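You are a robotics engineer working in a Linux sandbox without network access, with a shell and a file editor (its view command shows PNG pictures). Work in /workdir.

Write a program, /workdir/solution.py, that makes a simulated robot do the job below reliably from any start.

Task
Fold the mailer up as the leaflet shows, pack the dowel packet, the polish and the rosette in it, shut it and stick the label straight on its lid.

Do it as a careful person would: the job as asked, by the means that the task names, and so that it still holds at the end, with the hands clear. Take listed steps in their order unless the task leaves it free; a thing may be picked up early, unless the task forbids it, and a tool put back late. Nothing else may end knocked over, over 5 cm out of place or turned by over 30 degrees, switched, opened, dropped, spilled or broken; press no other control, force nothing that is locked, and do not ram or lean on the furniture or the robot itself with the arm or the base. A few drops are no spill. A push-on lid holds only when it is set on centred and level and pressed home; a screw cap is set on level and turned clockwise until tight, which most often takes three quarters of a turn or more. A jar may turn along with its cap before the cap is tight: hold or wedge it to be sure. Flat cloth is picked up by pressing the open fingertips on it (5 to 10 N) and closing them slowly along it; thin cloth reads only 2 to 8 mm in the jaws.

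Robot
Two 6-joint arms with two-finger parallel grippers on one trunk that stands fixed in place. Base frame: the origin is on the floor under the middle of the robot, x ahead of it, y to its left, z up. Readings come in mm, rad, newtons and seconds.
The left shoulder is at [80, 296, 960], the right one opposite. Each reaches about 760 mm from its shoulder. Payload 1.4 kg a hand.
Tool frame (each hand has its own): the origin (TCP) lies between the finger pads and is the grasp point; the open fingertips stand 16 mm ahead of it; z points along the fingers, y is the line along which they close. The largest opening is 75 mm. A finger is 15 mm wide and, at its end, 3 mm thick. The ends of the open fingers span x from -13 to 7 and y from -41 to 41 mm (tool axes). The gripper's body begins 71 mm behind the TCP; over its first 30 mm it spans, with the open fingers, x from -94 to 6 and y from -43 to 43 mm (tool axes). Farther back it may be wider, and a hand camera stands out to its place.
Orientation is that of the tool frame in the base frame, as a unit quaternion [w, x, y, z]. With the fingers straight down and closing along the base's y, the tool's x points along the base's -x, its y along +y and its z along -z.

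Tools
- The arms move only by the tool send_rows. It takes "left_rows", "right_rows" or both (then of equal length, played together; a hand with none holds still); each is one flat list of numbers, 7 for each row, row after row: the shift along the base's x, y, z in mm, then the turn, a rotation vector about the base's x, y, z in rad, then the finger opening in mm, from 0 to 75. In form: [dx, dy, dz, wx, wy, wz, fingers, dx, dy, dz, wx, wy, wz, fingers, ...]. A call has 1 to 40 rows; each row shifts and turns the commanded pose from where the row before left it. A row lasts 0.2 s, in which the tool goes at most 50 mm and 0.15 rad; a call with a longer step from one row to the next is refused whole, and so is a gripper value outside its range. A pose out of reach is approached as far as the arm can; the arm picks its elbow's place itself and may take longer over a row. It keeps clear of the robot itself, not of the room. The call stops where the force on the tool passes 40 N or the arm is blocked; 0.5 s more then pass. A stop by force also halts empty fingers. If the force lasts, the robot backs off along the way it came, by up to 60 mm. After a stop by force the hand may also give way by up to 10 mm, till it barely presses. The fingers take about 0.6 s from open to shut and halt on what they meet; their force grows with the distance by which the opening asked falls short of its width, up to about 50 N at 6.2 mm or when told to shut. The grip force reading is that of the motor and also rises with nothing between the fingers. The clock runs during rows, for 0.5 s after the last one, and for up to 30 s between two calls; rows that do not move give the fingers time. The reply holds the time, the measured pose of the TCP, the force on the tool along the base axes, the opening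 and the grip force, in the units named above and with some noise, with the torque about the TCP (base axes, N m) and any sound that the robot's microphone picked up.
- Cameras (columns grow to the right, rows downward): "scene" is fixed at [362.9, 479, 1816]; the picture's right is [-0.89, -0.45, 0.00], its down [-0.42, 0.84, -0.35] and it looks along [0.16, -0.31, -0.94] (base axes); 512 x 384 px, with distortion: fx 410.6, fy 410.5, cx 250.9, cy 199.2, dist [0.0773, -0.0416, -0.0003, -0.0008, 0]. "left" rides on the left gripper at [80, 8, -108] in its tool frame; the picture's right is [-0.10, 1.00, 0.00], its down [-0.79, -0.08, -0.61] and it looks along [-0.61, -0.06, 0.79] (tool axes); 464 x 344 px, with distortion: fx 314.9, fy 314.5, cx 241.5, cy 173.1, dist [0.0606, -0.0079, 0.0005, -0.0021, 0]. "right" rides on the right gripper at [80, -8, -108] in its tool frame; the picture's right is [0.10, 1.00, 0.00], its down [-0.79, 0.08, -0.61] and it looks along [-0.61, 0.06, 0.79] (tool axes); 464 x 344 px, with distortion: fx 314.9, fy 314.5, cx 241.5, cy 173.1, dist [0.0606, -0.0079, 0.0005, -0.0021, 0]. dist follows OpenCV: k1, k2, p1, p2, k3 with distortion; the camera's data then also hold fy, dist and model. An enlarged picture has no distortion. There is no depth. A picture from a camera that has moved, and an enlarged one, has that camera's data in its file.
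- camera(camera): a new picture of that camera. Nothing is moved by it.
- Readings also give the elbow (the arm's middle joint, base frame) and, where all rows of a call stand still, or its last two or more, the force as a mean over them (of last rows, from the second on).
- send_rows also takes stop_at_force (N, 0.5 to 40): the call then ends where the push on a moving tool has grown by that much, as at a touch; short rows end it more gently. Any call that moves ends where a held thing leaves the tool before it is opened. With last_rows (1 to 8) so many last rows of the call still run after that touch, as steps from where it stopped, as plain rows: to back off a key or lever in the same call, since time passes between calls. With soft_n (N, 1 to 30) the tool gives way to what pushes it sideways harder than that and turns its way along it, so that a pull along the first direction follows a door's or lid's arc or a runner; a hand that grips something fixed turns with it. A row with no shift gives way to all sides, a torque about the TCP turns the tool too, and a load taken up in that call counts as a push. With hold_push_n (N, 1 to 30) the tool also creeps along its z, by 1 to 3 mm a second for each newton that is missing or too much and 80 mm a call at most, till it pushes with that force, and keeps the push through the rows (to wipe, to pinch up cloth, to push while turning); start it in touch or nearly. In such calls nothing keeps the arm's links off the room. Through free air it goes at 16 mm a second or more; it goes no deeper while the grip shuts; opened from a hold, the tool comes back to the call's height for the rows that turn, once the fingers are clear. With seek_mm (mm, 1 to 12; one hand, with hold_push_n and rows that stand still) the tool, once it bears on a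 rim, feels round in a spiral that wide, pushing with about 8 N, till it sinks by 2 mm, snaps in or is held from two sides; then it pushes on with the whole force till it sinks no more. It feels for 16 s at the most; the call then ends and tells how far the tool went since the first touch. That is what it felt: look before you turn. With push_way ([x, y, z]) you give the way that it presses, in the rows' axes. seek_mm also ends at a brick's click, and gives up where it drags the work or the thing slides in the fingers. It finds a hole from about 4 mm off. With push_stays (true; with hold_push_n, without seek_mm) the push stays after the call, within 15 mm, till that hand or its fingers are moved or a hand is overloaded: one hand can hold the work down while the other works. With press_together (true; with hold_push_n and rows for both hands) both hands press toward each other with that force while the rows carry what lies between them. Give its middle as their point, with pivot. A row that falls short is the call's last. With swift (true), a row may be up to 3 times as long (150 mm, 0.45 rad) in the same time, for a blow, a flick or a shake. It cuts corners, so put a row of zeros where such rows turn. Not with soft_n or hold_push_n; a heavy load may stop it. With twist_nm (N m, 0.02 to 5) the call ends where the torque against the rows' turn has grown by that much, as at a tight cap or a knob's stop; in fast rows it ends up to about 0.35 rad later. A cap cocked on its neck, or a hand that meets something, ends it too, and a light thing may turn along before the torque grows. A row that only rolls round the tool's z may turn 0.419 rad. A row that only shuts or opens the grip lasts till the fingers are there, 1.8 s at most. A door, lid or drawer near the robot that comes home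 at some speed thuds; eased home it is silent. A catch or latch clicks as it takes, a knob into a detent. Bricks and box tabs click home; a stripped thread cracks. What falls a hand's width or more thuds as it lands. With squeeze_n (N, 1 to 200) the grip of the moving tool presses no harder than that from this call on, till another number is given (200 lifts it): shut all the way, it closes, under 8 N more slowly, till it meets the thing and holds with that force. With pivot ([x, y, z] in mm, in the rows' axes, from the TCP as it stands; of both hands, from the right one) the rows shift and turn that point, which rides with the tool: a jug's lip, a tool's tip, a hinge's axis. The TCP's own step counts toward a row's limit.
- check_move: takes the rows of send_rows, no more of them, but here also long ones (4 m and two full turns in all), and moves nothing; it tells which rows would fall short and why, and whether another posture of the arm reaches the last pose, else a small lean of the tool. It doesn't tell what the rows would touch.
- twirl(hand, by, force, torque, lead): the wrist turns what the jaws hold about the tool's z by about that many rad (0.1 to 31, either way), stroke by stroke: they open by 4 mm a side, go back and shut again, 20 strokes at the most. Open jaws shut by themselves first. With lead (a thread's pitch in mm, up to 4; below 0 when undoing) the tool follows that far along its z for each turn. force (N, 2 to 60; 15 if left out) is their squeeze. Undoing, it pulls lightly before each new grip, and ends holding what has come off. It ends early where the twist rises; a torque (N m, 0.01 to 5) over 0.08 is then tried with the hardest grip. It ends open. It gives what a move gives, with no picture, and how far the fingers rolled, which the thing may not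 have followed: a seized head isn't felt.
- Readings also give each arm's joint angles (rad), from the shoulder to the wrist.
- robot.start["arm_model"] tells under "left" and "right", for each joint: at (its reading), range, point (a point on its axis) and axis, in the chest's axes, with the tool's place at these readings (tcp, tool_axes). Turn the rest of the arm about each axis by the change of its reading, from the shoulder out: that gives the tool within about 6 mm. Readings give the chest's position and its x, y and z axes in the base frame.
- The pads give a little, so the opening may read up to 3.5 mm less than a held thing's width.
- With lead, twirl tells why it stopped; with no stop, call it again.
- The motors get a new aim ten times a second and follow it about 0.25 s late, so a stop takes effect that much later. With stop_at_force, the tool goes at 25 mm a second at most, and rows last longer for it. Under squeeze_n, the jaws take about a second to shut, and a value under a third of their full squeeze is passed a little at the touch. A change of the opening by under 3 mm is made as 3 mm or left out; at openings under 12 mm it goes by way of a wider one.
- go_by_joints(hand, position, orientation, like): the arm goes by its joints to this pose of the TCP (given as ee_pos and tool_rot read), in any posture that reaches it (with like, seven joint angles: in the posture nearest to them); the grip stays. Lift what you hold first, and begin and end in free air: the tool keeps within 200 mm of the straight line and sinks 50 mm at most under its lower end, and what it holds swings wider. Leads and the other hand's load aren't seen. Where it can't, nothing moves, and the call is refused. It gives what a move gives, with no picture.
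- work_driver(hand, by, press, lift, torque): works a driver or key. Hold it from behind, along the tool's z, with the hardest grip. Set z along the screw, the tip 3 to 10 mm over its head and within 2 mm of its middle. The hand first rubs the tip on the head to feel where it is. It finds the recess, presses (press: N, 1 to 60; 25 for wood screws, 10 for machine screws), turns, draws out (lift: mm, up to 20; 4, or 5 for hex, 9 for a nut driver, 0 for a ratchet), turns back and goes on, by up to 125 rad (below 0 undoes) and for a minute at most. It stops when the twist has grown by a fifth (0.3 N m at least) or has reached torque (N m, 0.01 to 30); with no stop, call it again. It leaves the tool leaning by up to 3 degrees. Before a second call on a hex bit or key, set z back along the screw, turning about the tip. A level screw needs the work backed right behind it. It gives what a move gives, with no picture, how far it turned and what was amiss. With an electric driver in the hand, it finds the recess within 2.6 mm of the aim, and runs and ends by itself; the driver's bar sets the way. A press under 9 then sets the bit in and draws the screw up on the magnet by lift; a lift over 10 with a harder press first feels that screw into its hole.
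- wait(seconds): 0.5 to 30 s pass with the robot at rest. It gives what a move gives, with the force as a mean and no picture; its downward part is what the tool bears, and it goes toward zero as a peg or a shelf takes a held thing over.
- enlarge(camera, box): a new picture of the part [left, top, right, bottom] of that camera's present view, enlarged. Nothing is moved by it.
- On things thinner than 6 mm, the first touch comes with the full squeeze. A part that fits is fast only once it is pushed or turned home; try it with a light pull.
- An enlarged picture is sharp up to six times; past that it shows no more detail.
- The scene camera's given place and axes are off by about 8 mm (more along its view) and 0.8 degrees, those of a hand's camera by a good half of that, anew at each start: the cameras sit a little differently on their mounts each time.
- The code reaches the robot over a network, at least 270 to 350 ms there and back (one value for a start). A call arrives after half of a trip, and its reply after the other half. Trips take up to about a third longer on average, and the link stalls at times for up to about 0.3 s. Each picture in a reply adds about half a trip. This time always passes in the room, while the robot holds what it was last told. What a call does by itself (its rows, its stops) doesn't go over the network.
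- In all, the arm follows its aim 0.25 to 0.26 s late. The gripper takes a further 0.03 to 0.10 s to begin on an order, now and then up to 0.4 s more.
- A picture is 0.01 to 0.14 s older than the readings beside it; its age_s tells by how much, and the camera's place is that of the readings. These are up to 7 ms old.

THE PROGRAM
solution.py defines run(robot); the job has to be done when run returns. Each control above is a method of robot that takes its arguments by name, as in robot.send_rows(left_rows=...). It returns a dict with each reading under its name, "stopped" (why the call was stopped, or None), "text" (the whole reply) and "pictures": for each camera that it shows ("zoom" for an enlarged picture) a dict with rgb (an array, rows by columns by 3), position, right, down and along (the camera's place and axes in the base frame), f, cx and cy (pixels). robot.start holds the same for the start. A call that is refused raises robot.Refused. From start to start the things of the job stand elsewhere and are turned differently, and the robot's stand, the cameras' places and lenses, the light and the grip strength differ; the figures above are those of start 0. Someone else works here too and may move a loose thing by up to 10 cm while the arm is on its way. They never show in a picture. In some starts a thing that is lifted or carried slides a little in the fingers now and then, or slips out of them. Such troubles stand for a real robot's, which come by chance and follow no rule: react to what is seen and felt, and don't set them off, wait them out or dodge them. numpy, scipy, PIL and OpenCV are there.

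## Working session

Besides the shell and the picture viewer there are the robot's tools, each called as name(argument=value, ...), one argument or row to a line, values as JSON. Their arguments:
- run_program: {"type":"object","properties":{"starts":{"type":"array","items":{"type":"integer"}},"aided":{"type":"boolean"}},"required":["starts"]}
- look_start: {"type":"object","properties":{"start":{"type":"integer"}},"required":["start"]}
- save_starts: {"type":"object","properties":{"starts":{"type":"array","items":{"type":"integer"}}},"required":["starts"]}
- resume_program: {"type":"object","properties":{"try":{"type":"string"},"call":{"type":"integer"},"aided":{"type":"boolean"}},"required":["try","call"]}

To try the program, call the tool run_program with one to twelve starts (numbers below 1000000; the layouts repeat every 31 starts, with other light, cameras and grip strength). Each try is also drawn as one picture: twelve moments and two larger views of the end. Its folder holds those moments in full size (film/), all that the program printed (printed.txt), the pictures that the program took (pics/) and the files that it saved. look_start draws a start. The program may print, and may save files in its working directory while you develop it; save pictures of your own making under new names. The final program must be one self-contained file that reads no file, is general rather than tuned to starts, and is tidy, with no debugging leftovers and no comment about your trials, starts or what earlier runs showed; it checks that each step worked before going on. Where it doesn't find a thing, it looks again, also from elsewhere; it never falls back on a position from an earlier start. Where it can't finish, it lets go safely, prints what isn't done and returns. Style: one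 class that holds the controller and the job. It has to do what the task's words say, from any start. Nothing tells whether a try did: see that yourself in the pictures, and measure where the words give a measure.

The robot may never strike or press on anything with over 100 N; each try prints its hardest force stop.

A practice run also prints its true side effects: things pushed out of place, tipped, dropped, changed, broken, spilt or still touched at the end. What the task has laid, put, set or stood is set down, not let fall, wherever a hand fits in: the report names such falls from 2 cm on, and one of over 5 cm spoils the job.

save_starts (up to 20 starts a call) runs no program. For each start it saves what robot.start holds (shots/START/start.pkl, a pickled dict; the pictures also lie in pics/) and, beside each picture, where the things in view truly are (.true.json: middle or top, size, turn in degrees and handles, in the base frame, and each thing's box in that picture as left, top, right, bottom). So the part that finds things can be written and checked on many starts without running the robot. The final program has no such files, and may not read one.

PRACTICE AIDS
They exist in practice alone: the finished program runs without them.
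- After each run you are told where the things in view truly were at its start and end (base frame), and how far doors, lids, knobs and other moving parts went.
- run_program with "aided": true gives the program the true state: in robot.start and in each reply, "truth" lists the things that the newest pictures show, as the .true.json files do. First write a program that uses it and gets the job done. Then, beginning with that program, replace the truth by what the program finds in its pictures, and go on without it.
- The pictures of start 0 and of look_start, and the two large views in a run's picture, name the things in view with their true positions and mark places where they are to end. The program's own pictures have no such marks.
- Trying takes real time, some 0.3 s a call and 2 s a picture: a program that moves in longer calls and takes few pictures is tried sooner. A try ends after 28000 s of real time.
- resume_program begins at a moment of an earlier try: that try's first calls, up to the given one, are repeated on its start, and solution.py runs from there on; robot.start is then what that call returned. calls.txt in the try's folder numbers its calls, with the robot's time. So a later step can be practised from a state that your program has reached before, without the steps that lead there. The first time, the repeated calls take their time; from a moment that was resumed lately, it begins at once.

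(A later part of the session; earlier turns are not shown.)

```bash
cd /workdir/dev; cat src/60_fold.py
```

```text
    # ---------------------------------------------------------------- the ways of the fingers

    @staticmethod
    def base_area(xs=(-70, 70), ys=(-36, 36)):
        return [(*xs, *ys, 0)]

    @staticmethod
    def side_areas(angles):
        """Where the side walls can be held down while they lie flat."""
        return [(s * inner, s * outer, -38, 38, drawback) for side, s in SIDES.items()
                for inner, outer, drawback, bend in ((105, 136, 2, 30), (162, 190, 3, 8))
                if angles[f"{side} outer wall"] < 6 and bend_of(angles, side) < bend]

    @staticmethod
    def scoop_way(name, across, tilt, lean, flip):
        """The pad of an open finger catches the far edge of a row of flat panels and lifts them round a crease."""
        panel = PANELS[name]
        push, reach = -panel["out"], ROWS[name][1]
        R = pusher(push, tilt, lean, flip)
        hinge = (panel["hinge"] + across * panel["axis"] + flip * 35 * R[:, 1]) * [1, 1, 0] + sole(R, 70) * Z
        way = [stop(hinge - (reach + 5) * push + height * Z, R, 70) for height in (40, 0)]
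        for angle in np.linspace(0, 42, 6):
            tipped = turn(panel["axis"], angle)
            force = tipped @ (5 * push + (angle > 0) * panel["moment"] / reach * Z)
            way.append(stop(hinge - reach * tipped @ push, R, 70, {name: angle}, force))
        return way

    def lift_work(self, angles, name):
        choices = [(abs(lean) / 8 + (tilt - 5) / 6, across, tilt, lean, flip) for across, tilt, lean, flip in
                   product((-27, 27), (5, 14), (-24, -12, 0, 12, 24), (1, -1))]
        work = self.lay_out(angles, [name], partial(self.scoop_way, name), choices, self.presses(self.base_area()))
        lower = -np.sign(work["R"][:, 1, 2, 1:2]) * 35 * work["R"][:, 1, :, 1]
        return dict(work, foot=work["tip"][:, 1] + lower)

    def crease_work(self, angles, side):
        """The shut fingers raise a side wall, bend its upper part over the ears and press that down outside them."""
        s, names = SIDES[side], [f"{side} {part}" for part in ("outer wall", "wall top", "inner wall")]
        # The three creases' angles, the fingertips' distance from the last one, and their push.
        marks = [(92, 20, 6, 34, 1.5), (92, 38, 8, 36, 2), (92, 56, 10, 34, 2), (92, 72, 10, 28, 2), (90, 84, 10, 26, 2.5),
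                 (74, 72, 8, 23, 1.5), (60, 84, 10, 22, 2), (46, 98, 10, 22, 2.5), (32, 110, 10, 22, 2.5),
                 (17, 122, 10, 22, 3), (2, 138, 10, 22, 3)]

        def script(across, tilt, lean, flip):
            way = self.swing_way(angles, names[0], 88, -s * across, (tilt, -10), lean, flip)
            R = pusher(-s * X, 17, lean, flip)
            for *folds, reach, push in marks:
                folds = dict(zip(names, folds))
                tip, normal = touching({**angles, **folds}, names[2], vec(s * (153 + reach), across, 0), R, 0)
                way.append(stop(tip, R, 0, folds, push * normal))
            return way + [stop(tip - 25 * normal, R), stop(tip - 25 * normal + 25 * s * X + 20 * Z, R)]

        choices = [(lean / 10 + (45 - tilt) / 5 + abs(y) / 12, y, tilt, -s * lean, flip) for y, tilt, lean, flip in
                   product((-24, -12, 0), (45, 35), (5, 15, 25, 35, 45), (1, -1))]
        return self.lay_out(angles, row_and_ears(side), script, choices, self.presses(self.base_area((-10 * s, -70 * s))))

    @staticmethod
    def swing_marks(name, rest, top):
        """The angles to which a row of panels is pushed, how far out, and the angles at which its crease would rest.

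        A finger that slides inward under load folds the lid rather than the back wall, so it eases off while it does."""
        _, length, far, near = ROWS[name]
        end = max(92, rest + 25) if name == "back wall" else top
        angles = rest + (end - rest) * np.linspace(0, 1, int((end - rest) / 14) + 3) ** 1.2
        reaches = np.interp(angles - rest, (0, 24), (length - 13, far))
        if name != "back wall":
            return list(zip(angles, reaches + np.interp(angles, (75, 120), (0, near - far)), repeat(rest)))
        eased = max(sprung(end), rest)
        return [*zip(angles, reaches, repeat(rest)), (eased + 24, (far + near) / 2, eased),
                *zip(np.linspace(eased + 18, top, 7), repeat(near), repeat(eased))]

    def swing_way(self, angles, name, top, across, tilts, lean, flip):
        """The shut fingers go under the end of a raised row of panels and push it round its first crease."""
        panel, way, (last, length, *_) = PANELS[name], [], ROWS[name]
        for angle, reach, rest in self.swing_marks(name, angles.get(name, 0), top):
            point = (panel["hinge"] + across * panel["axis"] + reach * panel["out"]) * [1, 1, 0]
            chain = [n for n in PANELS[last]["chain"]
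                     if name in PANELS[n]["chain"] and (point - PANELS[n]["hinge"]) @ panel["out"] > 0]
            R = pusher(-panel["out"], np.interp(angle, (45, 130), tilts), lean, flip)
            push = spring(name, rest, angle) / (reach + 3)
            folds = {**bowed(angles, chain[:-1], point, push), name: angle, **({"front wall": angle} if name == "base" else {})}
            tip, normal = touching({**angles, **folds}, chain[0], point, R, 0)
            tip[2] = max(tip[2], 1.5 + sole(R))
            way.append(stop(tip, R, 0, folds, push * normal))
        first, rest = way[0], angles.get(name, 0)
        outside = first["tip"] + np.interp(rest, (15, 60), (max(26, length / 10), 14)) * panel["out"] + 14 * max(-cos(rest), 0) * Z
        outside[2] = max(outside[2] - 10 * (length > 150), 1.5 + sole(first["R"]))
        return [stop(outside + 45 * Z + 8 * panel["out"], first["R"]), stop(outside, first["R"])] + way

    def swing_work(self, angles, name, top, areas=None):
        areas = areas or self.side_areas(angles) + ([] if top > 130 else self.base_area())
        offsets = (-75, -30, 30, 75) if name == "front wall" else (-64, -30, 30, 64)
        choices = [(abs(lean) / 10 + abs(tilts[0] - 45) / 5, across, tilts, lean, flip) for across, tilts, lean, flip in
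                   product(offsets, ((45, 45), (45, 20), (35, 0)), (-35, -15, 0, 15, 35), (1, -1))]
        return self.lay_out(angles, [name], partial(self.swing_way, angles, name, top), choices, self.presses(areas))

    def tip_work(self, angles):
        """No finger gets under the short front wall, so that is held down while all the rest is tipped up by its far end."""
        work = self.swing_work({**angles, "front wall": 0}, "base", 64, [(s * 16, s * 82, -92, -66, 0) for s in (1, -1)] + [(-70, 70, -82, -66, 0)])
        return dict(work, force=0 * work["force"])

    def tug_work(self, angles):
        """A push may fold the lid instead of a back wall that is still uncreased, so that is pulled up by the tuck.

        The jaws straddle the tuck's end, lift it till it lies along them, and pinch it."""
        wall, lid, hinge = angles["back wall"], angles["lid"], PANELS["back wall"]["hinge"]

        def script(across, first, lag, lean, flip):
            def pinch(back, bent, opening=0.0, pull=0.0):
                slope = max(first, back + bent - lag)
                folds, R = {"back wall": back, "lid": bent, "tuck": slope - back - bent}, pusher(-Y, 90 - slope, lean, flip)
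                tip = placed({**angles, **folds}, "tuck", vec(across, 226, CARD / 2))
                outward = unit((tip - hinge) * [0, 1, 1])
                return stop(tip + flip * opening / 2 * R[:, 1], R, opening, folds, pull * (1.5 * outward + cross(X, outward)))

            lift = max(first - wall - lid, 0) / 2
            way = [pinch(wall + lift, lid + lift, opening) for opening in (24, 0)]
            way += [pinch(angle, lid + 14 - lag / 4, pull=1) for angle in np.linspace(wall + lift, 68, 6)[1:]]
            way.append(pinch(sprung(68), lid))
            R = way[0]["R"]
            end = placed(angles, "tuck", vec(across, 251.7, 0)) + 30 * flip * R[:, 1]
            low = max(-26, 1.5 + sole(R, 60) - end[2])
            entry = [stop(end + vec(0, y, z), R, 60) for y, z in ((24, 35), (14, low), (-20, low))]
            return entry + way + [{**way[-1], "opening": 50, "tip": way[-1]["tip"] - 45 * way[-1]["R"][:, 2]}]

        choices = [(abs(lean) / 15 + abs(first - 42) / 5 + (lag - 6) / 10, -lean * across, first, lag, lean, flip)
                   for across, first, lag, lean, flip in
                   product((-0.5, 0.7), (34, 42, 52), (6, 28), (-50, -35, -15, 15, 35, 50), (1, -1))]
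        return self.lay_out(angles, ["back wall"], script, choices, self.presses(self.side_areas(angles) + self.base_area()))

    @staticmethod
    def upright(angles):
        """How far the back wall may rise without bringing the wings into the way of a side wall that is still straight."""
        straight = any(bend_of(angles, side) < 55 for side in SIDES)
        return max(89 - 0.53 * angles["lid"], 80) if straight else 90

    def lean_work(self, angles):
        """A back wall that has risen too far is pushed back by way of its lid."""
        def script(across, tilt, lean, flip):
            R, way = pusher(Y, tilt, lean, flip), []
            for share in np.linspace(-0.1, 1, 6):
                folds = {"back wall": angles["back wall"] + share * (self.upright(angles) - 5 - angles["back wall"]),
                         "lid": angles["lid"] - (2 + 4 * self.tries["lean the lid back"]) * share}
                tip, normal = touching({**angles, **folds}, "lid", vec(across, 185, CARD), R, 0)
                way.append(stop(tip, R, 0, folds, abs(share) * normal))
            return [stop(way[0]["tip"] - 12 * Y - back * R[:, 2], R) for back in (45, 0)] + way

        choices = [(abs(lean) / 10 + abs(across) / 40, across, tilt, lean, flip)
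                   for across, tilt, lean, flip in product((-45, 0, 45), (35, 45, 55), (-30, -15, 0, 15, 30), (1, -1))]
        return self.lay_out(angles, ["lid"], script, choices, self.presses(self.base_area() + self.side_areas(angles)))

    def upright_work(self, angles, name):
        """A creased wall that has been pushed back is pushed upright: the back wall by way of a wing of its lid."""
        if name == "front wall":
            return self.swing_work(angles, name, 93)

        def script(side, tilt, lean, flip):
            R, way = pusher(-Y, tilt, -SIDES[side] * lean, flip), []
            for angle in np.linspace(angles[name] - 3, self.upright(angles) - 0.5, 6):
                tip, normal = touching({**angles, name: angle}, f"{side} wing", vec(SIDES[side] * 106, 165, 0), R, 0)
                way.append(stop(tip, R, 0, {name: angle}, 0.4 * normal))
            return [stop(way[0]["tip"] + 10 * Y - back * R[:, 2], R) for back in (45, 0)] + way

        choices = [(abs(lean - 50) / 10, side, tilt, lean, flip)
                   for side, tilt, lean, flip in product(SIDES, (-10, 5, 20, 35), (20, 35, 50, 65), (1, -1))]
        return self.lay_out(angles, [name], script, choices, self.presses(self.base_area() + self.side_areas(angles)))

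    @staticmethod
    def flap_way(angles, name, top, along, reach, lever, gives, slope, veer, roll):
        """The shut fingers sweep an ear or a wing round toward the panel that bears it, which gives way a little."""
        panel, rest, wall = PANELS[name], angles[name], PANELS[name]["parent"]
        point, inward = vec(panel["hinge"][0], along, 0) + reach * panel["out"], -PANELS[wall]["out"]
        way = []
        for angle in np.linspace(rest, top, 10):
            give = np.interp(angle - rest, (0, 15), (0, 1)) * np.interp(angle, (20, 90, 150), gives)
            folds = {name: angle, wall: angles[wall] + give}
            R = tool_axes(-panel["out"] * cos(slope) - Z * sin(slope), inward) @ turn(Z, roll)
            R = turn(cross(panel["out"], inward), np.interp(angle, (30, 130), veer)) @ R
            tip, normal = touching({**angles, **folds}, name, point, R, 0)
            way.append(stop(tip, R, 0, folds, normal * spring(name, rest, angle) / lever))
        first = way[0]
        outside = first["tip"] + 10 * (panel["out"] * sin(rest) - inward * cos(rest))
        return [stop(outside - back * first["R"][:, 2], first["R"]) for back in (55, 0)] + way

    @staticmethod
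    def flap_choices(slopes, veers):
        return [(abs(slope - slopes[2]) / 15 + abs(veer[0] - veers[0][0]) / 10 + (roll % 180 > 0), slope, veer, roll)
                for slope, veer, roll in product(slopes, veers, range(0, 360, 45))]

    def ear_work(self, angles, name):
        script = partial(self.flap_way, angles, name, 158, 1.05 * PANELS[name]["hinge"][1], 31, 31, (6, 0, -10))
        choices = self.flap_choices((30, 42, 55, 70), ((0, 0), (0, 30), (-20, -20), (-20, 10), (15, 35)))
        return self.lay_out(angles, [name], script, choices, self.presses(self.base_area() + self.side_areas(angles)))

    def wing_work(self, angles, name):
        """The fingers come from the front and begin on the wing's edge, for the lid yields first to a push nearer in."""
        script = partial(self.flap_way, angles, name, 163, 149, 31, 26, (10, 0, -17))
        choices = self.flap_choices((15, 23, 31, 42), ((42, 42), (42, 25), (52, 52), (35, 55), (32, 32)))
        cards = [card_points({**pushed_back(angles), name: angle}) for angle in np.linspace(angles[name], 163, 10)]
        return dict(self.lay_out(angles, [name], script, choices), holds=self.clear_of([self.clamps(SIDES, True)], cards))

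    def roll_work(self, angles, side):
        """One finger raises a creased side wall and backs it, while the other pushes its inner part over and down."""
        s, names = SIDES[side], [f"{side} {part}" for part in ("outer wall", "wall top", "inner wall")]
        outer, top, inner = (angles[name] for name in names)
        # The two upper creases' angles, the pad's distance from the last one, the hand's least tilt, the push.
        steps = [*np.linspace((top, inner, 36, 10, 0), (80, 70, 41, 10, 2.3), 6),
                 (76, 86, 38, 5, 2.4), (68, 104, 32, 0, 2.4), (64, 116, 27, 0, 2.4)]

        def script(across, flatter, lean, flip):
            way, steep = [], np.interp(top + inner, (55, 80), (60, 50)) - flatter
            for angle in np.linspace(outer - 3, 89, 5):
                R = pusher(-s * X, np.interp(angle, (40, 80), (45, steep)), lean, flip)
                pad, normal = touching({**angles, names[0]: angle}, names[0], vec(s * 133, across, 0), R, -flip)
                way.append(stop(pad + flip * 37 * R[:, 1], R, 74, {names[0]: angle}, normal * (angle - outer) / 35))
            for *folds, reach, least, push in steps:
                folds, point = dict(zip(names, (89, *folds))), vec(s * (153 + reach), across, 0)
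                x, _, z = placed({**angles, **folds}, names[2], point)
                slant = max(least, heading((96 - s * x, z - 41)))
                R = pusher(-s * X, slant, lean, flip)
                pad, normal = touching({**angles, **folds}, names[2], point, R, flip)
                opening = (max(95 - s * pad[0], 0) + 1) / cos(slant)
                way.append(stop(pad - flip * opening / 2 * R[:, 1], R, opening, folds, normal * push - 2 * s * X))
            first = way[0]
            start = [stop(first["tip"] + 8 * s * X - back * first["R"][:, 2], first["R"], 74) for back in (50, 0)]
            return start + way + [stop(way[-1]["tip"] - 55 * R[:, 2], R, 24, folds)]

        choices = [(lean / 14 + abs(y) / 12 + flatter / 2, y, flatter, -s * lean, flip) for y, flatter, lean, flip in
                   product((-24, -12, -4, 4, 12, 20), (0, 5), (5, 15, 25, 35, 43, 51), (1, -1))]
        return self.lay_out(angles, row_and_ears(side), script, choices, self.presses(self.base_area((-10 * s, -70 * s))),
                            *[self.clamps([OTHER[side]])] * int(locked(angles, OTHER[side])))

    def tuck_work(self, angles, top):
        """While the other hand holds the lid, the shut fingers push the tuck round, at first by its edge."""
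        rest = angles["tuck"]

        def script(across, tilt, lean, flip):
            R, way = pusher(Y, tilt, lean, flip), []
            for angle in np.linspace(rest, top, 9):
                tip, normal = touching({**angles, "tuck": angle}, "tuck", vec(across, 237, 0), R, 0)
                way.append(stop(tip, R, 0, {"tuck": angle}, normal * spring("tuck", rest, angle) / 23))
            outside = way[0]["tip"] - 10 * unit(way[0]["force"])
            return [stop(outside + back * (Z - 0.4 * R[:, 2]), R) for back in (35, 0)] + way

        choices = [(abs(lean) / 10 + abs(across) / 20 + abs(tilt - 35) / 4, across, tilt, lean, flip) for across, tilt, lean, flip in
                   product((-30, 0, 30), (20, 28, 35, 45), (-30, -15, 0, 15, 30), (1, -1))]
        return self.lay_out(angles, ["tuck"], script, choices, self.clamps(lid=panel_frames(angles)["lid"]))

    def enter_work(self, angles):
        """With the mailer propped, the fingers straddle the tuck's crease, squeeze it past the front wall and press the lid home."""
        lid, tuck = angles["lid"], angles["tuck"]
        seat = np.clip(lid + 12, 40, 50)
        # The lid's and the tuck's angles, the front pad's distance from their crease, the tilt, the jaws' slack, the push.
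        marks = [(lid, tuck, 29.5, 0, 2, 0, 0), ((lid + seat) / 2, tuck + 31, 33, 0, 5.3, 1.1, -2.1),
                 (seat + 4, 65, 38.5, 2, 0.4, -0.6, -1.2), (seat + 5.5, 108, 33.5, seat - 2, 3.8, 1.8, -1.2),
                 *((angle, 108, 33.5, angle - 1.5, 3.8, 1.9, -1.4) for angle in (seat / 2 + 32, 60, 71))]

        def script(across, least, most, lean, flip):
            way, corner = [], -7 * abs(sin(lean))
            for *folds, reach, tilt, slack, ahead, up in marks:
                folds, R = dict(zip(("lid", "tuck"), folds)), pusher(Y, np.clip(tilt, least, most), lean, flip)
                frames, closing = panel_frames({**angles, **folds}), flip * R[:, 1]
                (top, on_top), (front, on_front) = frames["lid"], frames["tuck"]
                pad = front @ vec(across, 204 + reach, 0) + on_front
                opening = min((on_top - pad) @ top[:, 2] / (closing @ top[:, 2]) + slack, 73)
                way.append(stop(pad + opening / 2 * closing + corner * R[:, 2], R, opening, folds, vec(0, ahead, up)))
            back = (pad + opening * closing - on_top) @ top
            for *folds, tilt, opening, share in [(74, 102, 50, 38, 0.5), (77, 100, 38, 44, 1), (84, 95, 28, 52, 1),
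                                                 (91, 90, 25, 52, 1)]:
                folds, R = dict(zip(("lid", "tuck"), folds)), pusher(Y, tilt, lean, flip)
                tip = placed({**angles, **folds}, "lid", back + share * (vec(across, 184, 0) - back))
                way.append(stop(tip + R @ vec(0, -flip * opening / 2, corner), R, opening, folds, vec(0, -0.6, -3)))
            return [stop(way[0]["tip"] + height * Z, pusher(Y, max(tilt, least), lean, flip), way[0]["opening"])
                    for height, tilt in ((45, 12), (18, 0))] + way

        choices = [(lean ** 2 / 40 + least / 2 + (70 - most) / 2, 0, least, most, lean, flip)
                   for least, most, lean, flip in product((0, 10), (70, 62, 55), (-20, -10, 0, 10, 20), (1, -1))]
        return self.lay_out(angles, ["lid", "front wall"], script, choices, self.props())

    def home_work(self, angles):
        """Both fingertips press the lid home near its front edge."""
        def script(across, tilt, flip):
            R, way = pusher(X, 0, tilt, flip), []
            for angle, push in zip(np.linspace(angles["lid"] - 2, 91, 5), (0, 3, 4, 4, 6)):
                tip = placed({**angles, "lid": angle}, "lid", vec(across, 184, 0)) + sole(R) * Z
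                way.append(stop(tip, R, 28, {"lid": angle}, -push * Z))
            return [stop(way[0]["tip"] + height * Z, R, 28) for height in (45, 10)] + way

        choices = [(abs(tilt) / 10 + abs(across) / 10, across, tilt, flip)
                   for across, tilt, flip in product((-25, 0, 25), range(-45, 46, 15), (1, -1))]
        return self.lay_out(angles, ["lid"], script, choices)

    def grips(self, name):
        """Headings and leans in which the right hand can take a thing off the table, with their room to spare."""
        thing, (length, width, _) = self.things[name], THINGS[name]
        found = np.array(list(product(thing["yaw"] + np.arange(0, 360, 90 if width else 15), range(10, 61, 5))))
        tips, Rs = (np.array(part) for part in zip(*(grip_pose(thing["middle"] * [1, 1, 0] + TABLE * Z, *grip) for grip in found)))
        q, slack = self.solve("right", np.stack([tips, tips + 70 * Z], 1), Rs[:, None])
        self.map_room(without=name)
        gaps = self.gaps(self.balls("right", q, 72.0), *self.surroundings("right")[:2]) + 9 * (np.arange(len(RADII)) < 6)
        self.map_room()
        spare = np.minimum(gaps.min((1, 2)), 60 * slack.min(1) - 3)
        return found[spare > 2], np.minimum(spare[spare > 2], 10)

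    def pack_work(self, angles, name):
        """The right hand, leaning away from the lid, sets a thing down in the tray, clear of what is packed."""
        (length, width, height), (grips, spare), rng = THINGS[name], self.grips(name), np.random.default_rng(2)
        if not len(grips):
            raise Failure(f"the {name} is out of reach")
        card, packed = cKDTree(card_points(angles)), cKDTree(np.concatenate([[1e3 * Z], *self.packed.values()]))

        def script(x, y, heading, lean, grip, yaw):
            tip, R = grip_pose(vec(x, y, CARD + 1 + length / 2 * abs(sin(lean - grip[1]))), heading, lean)
            opening = (length if abs(cos(yaw - heading)) > 0.5 or not width else width) + 9
            return [stop(tip + share * (Z - lean / 90 * Y), R, opening) for share in (95, 65, 40, 20, 0)]

        choices = []
        for n in rng.integers(len(grips), size=1500):
            x, y, heading, lean = rng.normal((*SPOTS[name], 0, grips[n, 1]), (6, 5, 12 if width else 20, 8))
            settings = x, y, heading, lean, grips[n], heading + self.things[name]["yaw"] - grips[n, 0]
            way, body = script(*settings), block((x, y), THINGS[name], settings[-1]) + (CARD - TABLE) * Z
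            balls = np.array([s["tip"] + (HAND[:, :3] + np.outer(HAND[:, 3], Y) * s["opening"] / 2) @ s["R"].T for s in way])
            over_floor = balls[..., 2] > 15
            gap = min((card.query(balls)[0] - HAND[:, 4])[over_floor].min(), (packed.query(balls)[0] - HAND[:, 4]).min() + 3,
                      packed.query(body)[0].min(), *(np.r_[70, 49] - body[:, :2].max(0)), *(body[:, :2].min(0) + [70, 46]))
            if gap > 0 and abs(lean - grips[n, 1]) < 16:
                choices.append((20 - 2 * min(gap, 6) - spare[n] / 2 + abs(lean - grips[n, 1]) / 5
                                + np.hypot(*(vec(x, y) - SPOTS[name])) / 4 - 5, *settings))
        if not choices:
            raise Failure(f"there is no room for the {name}")
        return dict(self.lay_out(angles, ["base"], script, sorted(choices, key=lambda choice: choice[0])[:120]), hands={"right": True})

    def peel_way(self, tilt, lean, flip):
        """The fingertips' places on their way round the label's free end and up off the feeder, and the hand's axes."""
        middle, yaw = self.label
        inward = -turn(Z, yaw) @ X
        marks = np.array([(-45, 45), (-30, 0), (0, 0), (3, 9), (9, 24), (15, 38), (21, 52), (21, 85)])
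        return middle + (LABEL[1] / 2 - OVERHANG) * inward + marks @ [inward, Z], pusher(inward, tilt, lean, flip)

    @staticmethod
    def lay_way(side, grip, reach=OVERHANG, aside=0.0, skew=0.0):
        """The label's far edge goes onto the lid, the rest is lowered round that edge, and the open jaws draw back."""
        ahead, R = side * Y, pusher(side * Y, 52, grip[1] + skew, grip[2])
        far = LABEL_SPOT + LABEL[1] / 2 * ahead - aside * cross(Z, ahead)
        tips = [far + reach * (Z * sin(slope) - ahead * cos(slope)) + height * Z
                for slope, height in ((38, 60), (38, 22), (38, 0), (23, 0), (11, 0), (3, 0))]
        opened = tips[-1] + 8 * grip[2] * R[:, 1]
        return [stop(tip, R) for tip in tips] + [stop(opened - back * ahead + up * Z, R, 16)
                                                 for back, up in ((0, 0), (45, 4), (65, 45))]

    def label_grips(self):
        """The grips in which a hand can take the label off its feeder: their drawbacks, their hands and their settings."""
        found = []
        for hand in SIDES:
            around = self.surroundings(hand)[:2]
            for grip in product((44, 52, 60, 68, 76), (-32, -20, -10, 0, 10, 20, 32), (1, -1)):
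                q, slack = self.solve(hand, *self.peel_way(*grip))
                spare = min(self.gaps(self.balls(hand, q, 34.0), *around)[:, 22:].min(), 80 * slack.min() - 4, 10)
                if spare > 0:
                    found.append((10 - spare + abs(grip[0] - 52) / 4 + grip[1] ** 2 / 100, hand, grip))
        return found

    def label_work(self, angles, grips):
        """A hand lays the label on the lid, from the front or from behind, and the other presses on it."""
        if not grips:
            raise Failure("the label is out of reach")
        x, y, z = LABEL_SPOT
        choices = [(drawback, side, grip) for drawback, _, grip in grips for side in (1, -1)]
        hands = {hand: np.repeat([grip[1] == hand for grip in grips], 2) for _, hand, _ in grips}
        holds = self.presses([(x - 22, x + 22, y - 28, y + 28, 0)], z)
        return dict(self.lay_out(angles, ["base"], self.lay_way, choices, holds), hands=hands, unheld=5)

    def dab_work(self, angles, middle):
        """Both fingertips press the label down, from one end to the other."""
        def script(side, lean, flip):
            R = pusher(X, 0, lean, flip)
            tips = [middle + side * y * Y + sole(R) * Z for y in (30, 10, -10, -30)]
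            return [stop(tip, R, 28) for tip in (tips[0] + 45 * Z, *tips, tips[-1] + 45 * Z)]

        choices = [(abs(lean) / 10 + (side < 0), side, lean, flip)
                   for side, lean, flip in product((1, -1), range(-45, 46, 15), (1, -1))]
        return self.lay_out(angles, ["base"], script, choices)
```

```bash
cd /workdir/dev; cat src/70_do.py
```

```text
    # ---------------------------------------------------------------- working on the card

    def at(self, tip, R=None, opening=None, force=None, **_):
        """A stop for a move, from its values in the box's frame."""
        M, origin = box_frame(self.place)
        pushes = force is not None and force.any()
        return origin + M @ tip, None if R is None else M @ R, opening, M @ force if pushes else None

    def tip(self, hand):
        M, origin = box_frame(self.place)
        return (self.pose(hand)[0] - origin) @ M

    def touch_down(self, hand, tip, force=5.0):
        """Lower the fingers till they bear on what lies at about this place; tells how much higher they are."""
        self.move(hand, self.at(tip + 8 * Z), step=12, exact=3)
        self.move(hand, self.at(tip + 3 * Z), exact=1.2)
        self.move(hand, self.at(tip, force=-0.6 * force * Z), self.at(tip, force=-force * Z))
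        self.st(hand, "touch")
        return (self.tip(hand)[2] - tip[2]) * Z

    def take_hold(self, hand, hold, force):
        """Press the mailer down with a force or, with none, clamp it or prop it."""
        tip = hold["tip"]
        if force:
            for most in (force, 0.75 * force, 0.6 * force):
                self.move(hand, self.at(tip + 5 * Z), step=12, exact=2.5)
                if self.move(hand, *(self.at(tip, force=-share * most * Z) for share in (0, 0.3, 0.6, 1)), step=6):
                    return
            raise Failure(f"the {hand} hand cannot hold the mailer down")
        if hold["opening"] == CLAMP:
            if self.move(hand, self.at(tip), step=12, exact=1.5):
                self.move(hand, (None, None, 0), rest=2)
            if not 0.8 < self.width(hand) < 15:
                raise Failure(f"the {hand} hand missed its hold")
            self.clamped = hand, self.pose(hand), self.place
        else:
            self.move(hand, self.at(tip + 10 * Y), step=12, exact=1.5)
            self.move(hand, self.at(tip), step=3, rest=2)

    def keep_up(self):
        """A hand that clamps the mailer gives way to a push on it, and the mailer with it."""
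        if self.clamped:
            hand, (rest, rest_axes), place = self.clamped
            held, axes = self.pose(hand)
            spin = np.degrees(log(axes @ rest_axes.T)[2])
            self.place = (held + turn(Z, spin) @ (place - rest)) * [1, 1, 0] + (place[2] + spin) * Z

    def let_go(self, hand, hold):
        self.keep_up()
        self.clamped = None
        if hold[0]["opening"] == CLAMP:
            self.move(hand, (None, None, CLAMP), rest=1)
        self.move(hand, self.at(hold[0]["tip"] + 4 * Z), self.at(**hold[1]), step=12)

    def follow(self, hand, way, extra=None):
        """Go along a way stop by stop, adding to an extra push where the fingers lag; tells how many stops were reached."""
        extra = 0 * Z if extra is None else extra
        for i, s in enumerate(way):
            for again in (True, False):
                free = self.move(hand, self.at(**{**s, "force": s["force"] + extra}), step=12)
                self.keep_up()
                self.st(hand, f"{[round(a) for a in s['folds'].values()]} plan {s['force'].round(1)} extra {extra.round(1)}" + (f" held {(self.place - self.clamped[2]).round()}" if self.clamped else ""))
                self.watch()
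                lag = s["tip"] - self.tip(hand)
                if np.linalg.norm(lag) > (26 if free and again else 17 if free or again else 7):
                    return i
                J = box_frame(self.place)[0].T @ self.true_pose(hand, self.aim[hand])[2][:3]
                extra[:] = limited(extra + 0.7 * np.linalg.solve(J / STIFFNESS @ J.T + 0.3 * np.eye(3), lag), 3)
                if np.linalg.norm(lag) < (3 if s is way[-1] or not free else 12):
                    break
        return len(way)

    def swing(self, hand, way):
        self.move(hand, self.at(**way[1]), step=12, exact=1.5)
        reached = self.follow(hand, way[2:])
        self.peek()
        self.retrace(hand, way[:reached + 3])

    def tug(self, hand, way):
        self.move(hand, self.at(**way[1]), step=12, exact=1.5)
        self.move(hand, *(self.at(**s) for s in way[2:4]), step=10, exact=2)
        self.st(hand, "lifted")
        self.watch()
        self.move(hand, self.at(**way[4]), step=4, rest=3)
        self.st(hand, "pinched")
        self.watch()
        if self.width(hand) > 0.8:
            for s in way[5:-2]:
                self.move(hand, self.at(**s), step=10)
                self.st(hand, f"{[round(a) for a in s['folds'].values()]} plan {s['force'].round(1)}")
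                self.watch()
            self.peek()
            self.move(hand, *(self.at(**{**s, "force": None}) for s in (way[-4], way[-2])), step=10)
        tip, R = self.pose(hand)
        self.move(hand, (None, None, 50), rest=1)
        self.move(hand, (tip - 45 * R[:, 2],))

    def sweep(self, hand, way):
        """Push a stiff flap round, the harder the less it yields."""
        place, extra = self.place, 0 * Z
        self.move(hand, self.at(**way[1]), step=12, exact=1.5)
        self.move(hand, self.at(way[2]["tip"]))
        for i, s in enumerate(way[3:], 3):
            push = unit(s["force"])
            spin = cross(unit(way[i - 1]["force"]), push)
            extra, outward = exp(spin) @ extra, unit(cross(push, spin))
            for _ in range(4):
                self.move(hand, self.at(**{**s, "force": s["force"] + extra}), step=12)
                self.keep_up()
                lag = cross(unit(spin), cross(s["tip"] - self.tip(hand), unit(spin)))
                self.st(hand, f"{[round(a) for a in s['folds'].values()]} plan {s['force'].round(1)} extra {extra.round(1)} lag {lag @ push:.1f}/{np.linalg.norm(lag):.1f} held {(self.place - place).round()}")
                self.watch()
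                extra = limited(extra + 0.12 * lag - outward * max((extra + 0.12 * lag) @ outward - 0.8, 0), 4)
                if lag @ push < 3:
                    break
            if lag @ push < -13:
                return self.move(hand, self.at(self.tip(hand) - 60 * s["R"][:, 2]), step=10)
            if lag @ push > 10:
                break
        self.peek()
        self.place = place
        self.retrace(hand, way[:i + 1])

    def retrace(self, hand, way):
        """Go back along a way, so that the card springs back gently."""
        self.move(hand, *(self.at(**{**s, "force": None}) for s in way[-2::-1]), step=25)

    def crease(self, hand, way):
        self.move(hand, self.at(**way[1]), step=12, exact=1.5)
        reached = self.follow(hand, way[2:-2])
        if reached < len(way) - 7:
            return self.retrace(hand, way[:reached + 3])
        self.move(hand, *(self.at(**s) for s in way[-2:]), step=10)
        self.peek()

    def roll(self, hand, way):
        """The jaws rise as they close on the double wall, so that its tab clears the base."""
        self.move(hand, self.at(**way[1]), step=12, exact=1.5)
        inward, clicks = np.sign(way[6]["force"]) * X, self.clicks
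        reached = self.follow(hand, way[2:6] + shifted(way[6:7], 6 * inward))
        way = shifted(way, np.clip((self.tip(hand) - way[6]["tip"]) @ inward - 1, -2, 5) * inward)
        reached += self.follow(hand, way[7:-4]) if reached == 5 else 0
        if reached >= len(way) - 7:
            self.move(hand, *(self.at(**s) for s in way[-4:-1]), step=2.5, rest=1, squeeze_n=25)
            if self.latch(hand, way[-2]["tip"] - 5 * Z, clicks):
                self.latched.add("left" if inward[0] > 0 else "right")
        tip, R = self.pose(hand)
        self.move(hand, (tip, None, min(self.width(hand) * 1.6, 74)), (tip - 58 * R[:, 2],), step=8)

    def latch(self, hand, spot, clicks):
        """Pinch a double wall, rub it down with a light grip and ease off, till its tab clicks; tells whether it has."""
        for squeeze in (30, 40, 200, 200, 200):
            self.move(hand, (None, None, 0), rest=4, squeeze_n=squeeze)
            self.keep_up()
            self.st(hand, "pinched")
            self.peek()
            tip, width = self.tip(hand), self.width(hand)
            if width > 27:
                break
            for press in (4, 8, 12) if width < 13 else ():
                self.move(hand, self.at(tip, force=-press * Z), rest=2, step=3, squeeze_n=8)
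                self.st(hand, "rubbed down")
                if self.tip(hand)[2] < tip[2] - 5:
                    break
            self.move(hand, self.at(self.tip(hand)), (None, None, width + 6), step=1.5, rest=2)
            self.st(hand, "eased")
            if self.clicks > clicks:
                return width < 20
            self.move(hand, self.at(spot, None, width + 9), step=3)
        return False

    def scoop(self, hand, way):
        """If the pad slips off the edge, it ends too far in, and it tries again."""
        inward = unit(way[2]["force"])
        for _ in range(3):
            level = self.touch_down(hand, way[1]["tip"])
            self.move(hand, self.at(way[2]["tip"] + level, force=1.3 * way[2]["force"] - 3 * Z), step=3, rest=2)
            self.st(hand, "loaded")
            self.move(hand, *(self.at(**s) for s in shifted(way[2:], level)), step=5, rest=2)
            self.st(hand, "up")
            self.peek()
            slipped = (self.tip(hand) - way[-1]["tip"]) @ inward > 13
            self.move(hand, self.at(way[-1]["tip"]), self.at(way[-1]["tip"] - 25 * inward), step=8)
            if not slipped:
                return
            self.move(hand, self.at(way[0]["tip"] - 15 * inward))

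    def squeeze_in(self, hand, way):
        """Take the tuck past the front wall, keeping up with the mailer as it yields; tells how far it has, or None."""
        extra, shift, i = 0 * Z, 0 * Z, 3
        for look in range(10 * (self.follow(hand, way[:4], extra) == 4)):
            shift, tuck = self.wedged(hand, shift, way[i]["folds"])
            lag = way[i]["tip"] + shift - self.tip(hand)
            shift, i = shift - lag * X, i + (np.linalg.norm(lag[1:]) < 4 + look / 3)
            if tuck > 75 and i == len(way):
                return shift
            if tuck <= 75 or not self.follow(hand, shifted([way[i]], shift), extra):
                break
        return None

    def enter(self, hand, way):
        """One finger keeps the lid down while the other lets go of the tuck; if that stays inside, the lid is pressed home."""
        self.move(hand, self.at(**way[1]), step=12, exact=1.5)
        shift = self.squeeze_in(hand, way[2:9])
        if shift is not None and self.follow(hand, shifted(way[9:11], shift)) and self.wedged(hand, shift, way[10]["folds"])[1] > 86:
            self.follow(hand, shifted(way[11:], shift))
            self.move(hand, self.at(way[-1]["tip"] + shift, force=-6 * Z), rest=3)
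            self.peek()
        self.move(hand, self.at(self.tip(hand), None, 70), self.at(self.tip(hand) + vec(0, -8, 25)), step=6)
        self.move(hand, self.at(**{**way[0], "opening": 70}))

    def fetch(self, name, grip):
        """Take a thing off the table with the right hand, unless it has been moved; tells whether it is held."""
        middle = self.things[name]["middle"]
        tip, R = grip_pose(middle * [1, 1, 0] + TABLE * Z, *grip)
        self.go("right", tip + 70 * Z, R, 75)
        self.move("right", (tip + 38 * Z,), exact=2)
        pic = self.look("right")
        seen = self.find_things(pic).get(name)
        aside = np.linalg.norm(cross(unit(seen["middle"] - pic["at"]), middle - pic["at"])) if seen else np.inf
        self.note("before", name, aside, seen and ((seen["middle"] - middle).round(1), seen["match"]))
        if aside < 10 or self.tries[f"pack the {name}"] % 3 == 2 and not 16 < aside < np.inf:
            self.move("right", (tip + 20 * Z,), (tip,), step=8, exact=2)
            self.st("right", "round it")
            if self.pose("right")[0][2] - tip[2] < 6:
                self.move("right", (None, None, 0), rest=3, squeeze_n=11)
                self.st("right", "gripped")
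            if not self.holding(name):
                self.move("right", (None, None, 75), rest=1)
        self.move("right", (tip + 70 * Z,), step=10)
        return self.holding(name)

    def put_back(self, thing, grip):
        tip, R = grip_pose(thing["middle"] * [1, 1, 0] + TABLE * Z, *grip)
        self.go("right", tip + 70 * Z, R, load=28)
        self.move("right", (tip,), step=8, exact=2)
        self.move("right", (None, None, 75), rest=2)
        self.move("right", (tip + 70 * Z,))

    def holding(self, name):
        return any(size and -6 < self.width("right") - size < 5 for size in THINGS[name][:2])

    def set_down(self, name, plan):
        """Carry a thing into the tray and let go of it, unless it has slipped from the fingers."""
        way, (x, y, *_, yaw) = plan["way"], plan["settings"][1:]
        self.go("right", *self.at(**way[0])[:2], load=28)
        self.refine("right")
        self.move("right", self.at(way[1]["tip"]), exact=1.5)
        if not self.holding(name):
            return
        self.move("right", *(self.at(s["tip"]) for s in way[2:]), step=8, exact=2)
        self.st("right", "down")
        self.peek()
        self.packed[name] = block((x, y), THINGS[name], yaw) + (CARD - TABLE) * Z
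        self.move("right", (None, None, self.width("right") + 9), rest=3)
        self.move("right", *(self.at(s["tip"]) for s in way[-2::-1]), step=8)

    def peel(self, hand, grip):
        """Take the label by its free end and peel it off the feeder; tells whether it is off."""
        tips, R = self.peel_way(*grip)
        self.go(hand, tips[0], R, 34)
        self.move(hand, (tips[1],), exact=2)
        self.move(hand, (tips[2],), step=8, exact=1.5)
        self.move(hand, (tips[3], None, 0), step=2.2, rest=3)
        self.st(hand, "pinched")
        self.move(hand, *((tip,) for tip in tips[4:]), step=5)
        self.st(hand, "peeled")
        left = self.find_label(self.zoom(self.label[0], 330))
        return self.width(hand) > 0.15 or left is None or np.linalg.norm(left[0] - self.label[0]) > 10

    def lay(self, plan):
        """See how the label sits in the fingers and lay it on; the other hand keeps it down while the sticky finger leaves it."""
        hand, hold, (_, side, grip) = plan["hand"], plan["hold"], plan["settings"]
        self.note("plan", hand, plan["settings"], plan["score"], hold[0]["tip"], hold[0]["R"][:, 2], hold[0]["R"][:, 1], hold[0]["opening"], plan["press"])
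        self.go(hand, *self.at(**plan["way"][0])[:2], load=70)
        self.refine(hand)
        self.move(hand, self.at(**plan["way"][1]), exact=1.5)
        way = self.lay_way(side, grip, *self.held_label(hand, side))
        for s in way[1:6]:
            self.move(hand, self.at(**s), step=5, exact=None if s is way[5] else 1.5)
        self.carried = {}
        self.peek()
        try:
            self.go(OTHER[hand], *self.at(**hold[1])[:3])
            self.take_hold(OTHER[hand], hold[0], plan["press"])
            self.st(OTHER[hand], "hold")
            self.peek()
        finally:
            self.move(hand, self.at(**way[6]), step=3, rest=2)
            self.st(hand, "opened")
            self.move(hand, self.at(**way[7]), step=4)
            self.st(hand, "back")
            self.peek()
            self.move(hand, self.at(**way[8]))
        self.let_go(OTHER[hand], hold)

    def dab(self, hand, way):
        for s in way[1:-1]:
            self.move(hand, self.at(s["tip"] + 8 * Z), exact=3)
            self.move(hand, *(self.at(s["tip"], force=-force * Z) for force in (0, 3, 5)), step=4, rest=3)
            self.st(hand, "dab")
            self.move(hand, self.at(s["tip"] + 12 * Z), step=6)
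        self.move(hand, self.at(**way[-1]))

    def carry_out(self, plan, action):
        """One hand holds the card, if need be, while the other works."""
        hand, hold = plan["hand"], plan.get("hold")
        self.note("plan", hand, plan["settings"], plan["score"], *((hold[0]["tip"], hold[0]["R"][:, 2], hold[0]["R"][:, 1], hold[0]["opening"], plan["press"]) if hold else ()))
        self.park(*SIDES)
        if hold:
            self.go(OTHER[hand], *self.at(**hold[1])[:3])
            self.refine(OTHER[hand])
        try:
            if hold:
                self.take_hold(OTHER[hand], hold[0], plan["press"])
                self.st(OTHER[hand], "hold")
            self.go(hand, *self.at(**plan["way"][0])[:3])
            self.refine(hand)
            action(hand, plan["way"])
            self.park(hand)
        finally:
            if hold:
                self.let_go(OTHER[hand], hold)

    def find_slot(self, hand, tip):
        """Draw a finger over the base till it drops into a slot; the blank half follows it. Tells whether it has dropped."""
        out = np.sign(tip[0]) * X
        start = tip - 9 * out + (0, 2, -2, 4, -4)[self.tries["slot"] % 5] * Y + CARD * Z
        start += self.touch_down(hand, start, 3)
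        hop = (4.5 - 1.5 * (self.tries["slot"] % 3)) * out - 0.7 * limited(self.tip(hand) - start, 4)
        self.tries["slot"] += 1
        self.move(hand, self.at(start + 4 * Z), self.at(start + hop + 3 * Z), step=4, exact=1.2)
        for ahead in (0, 7, 14, 22, 31, 40):
            there = start + hop + ahead * out
            self.move(hand, self.at(there, force=(ahead > 0) * 0.5 * out - 1.8 * Z), self.at(there, force=-3 * Z), step=2, rest=1)
            self.st(hand, "rubbed")
            self.spy(hand)
            if start[2] - self.tip(hand)[2] > 1.7:
                self.tries["slot"] = 0
                return True
        return False

    def slide(self, hand, grip, path):
        """Take the mailer by a handle and slide it through a row of places."""
        tip, R, push = grip["tip"], grip["R"], grip["force"]
        clamped, behind = not push.any(), -14 * push * [1, 1, 0]
        self.park(OTHER[hand])
        self.go(hand, *self.at(tip + behind - 45 * R[:, 2], R, grip["opening"])[:3])
        self.refine(hand)
        if push[2]:
            held, found = self.find_slot(hand, tip), self.tip(hand)
            self.place = self.place + (self.at(found)[0] - self.at(tip)[0]) * [1, 1, 0] * (1 if held else 0.5)
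            tip = vec(*tip[:2], found[2])
        else:
            held = self.move(hand, self.at(tip + behind), step=12, exact=1.2)
        if held and clamped:
            self.move(hand, (None, None, 0), rest=2)
        path = uniform_filter1d(np.r_[[self.place], path[1:], path[-1:]], 3, axis=0, mode="nearest")
        for first in range(1, len(path), 4):
            if not held or self.width(hand) < 0.8 or push[2] and self.tip(hand)[2] > tip[2] + 2.2:
                break
            stops = []
            for place in path[first:first + 4]:
                before, middle, spin = self.at(tip)[0], self.at(BALANCE)[0], wrap(place[2] - self.place[2])
                self.place = place
                there, axes = self.at(tip, R)[:2]
                # A finger has play in a slot, so it turns ahead of the blank.
                ahead = turn(Z, 5 * np.tanh((cross(middle - there, self.at(BALANCE)[0] - middle)[2] + 270 * spin) / 500))
                stops.append((there, ahead @ axes, None, limited(there - before, 0.7) - 1.8 * Z) if push[2] else (there, axes))
            self.move(hand, *stops, step=10)
            self.st(hand, "slid")
        if held:
            self.place = self.place + (self.pose(hand)[0] - self.at(tip)[0]) * [1, 1, 0]
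        tip = self.tip(hand)
        self.move(hand, self.at(tip + behind, None, grip["opening"]), rest=1)
        self.move(hand, self.at(tip + behind - 35 * R[:, 2]))
```

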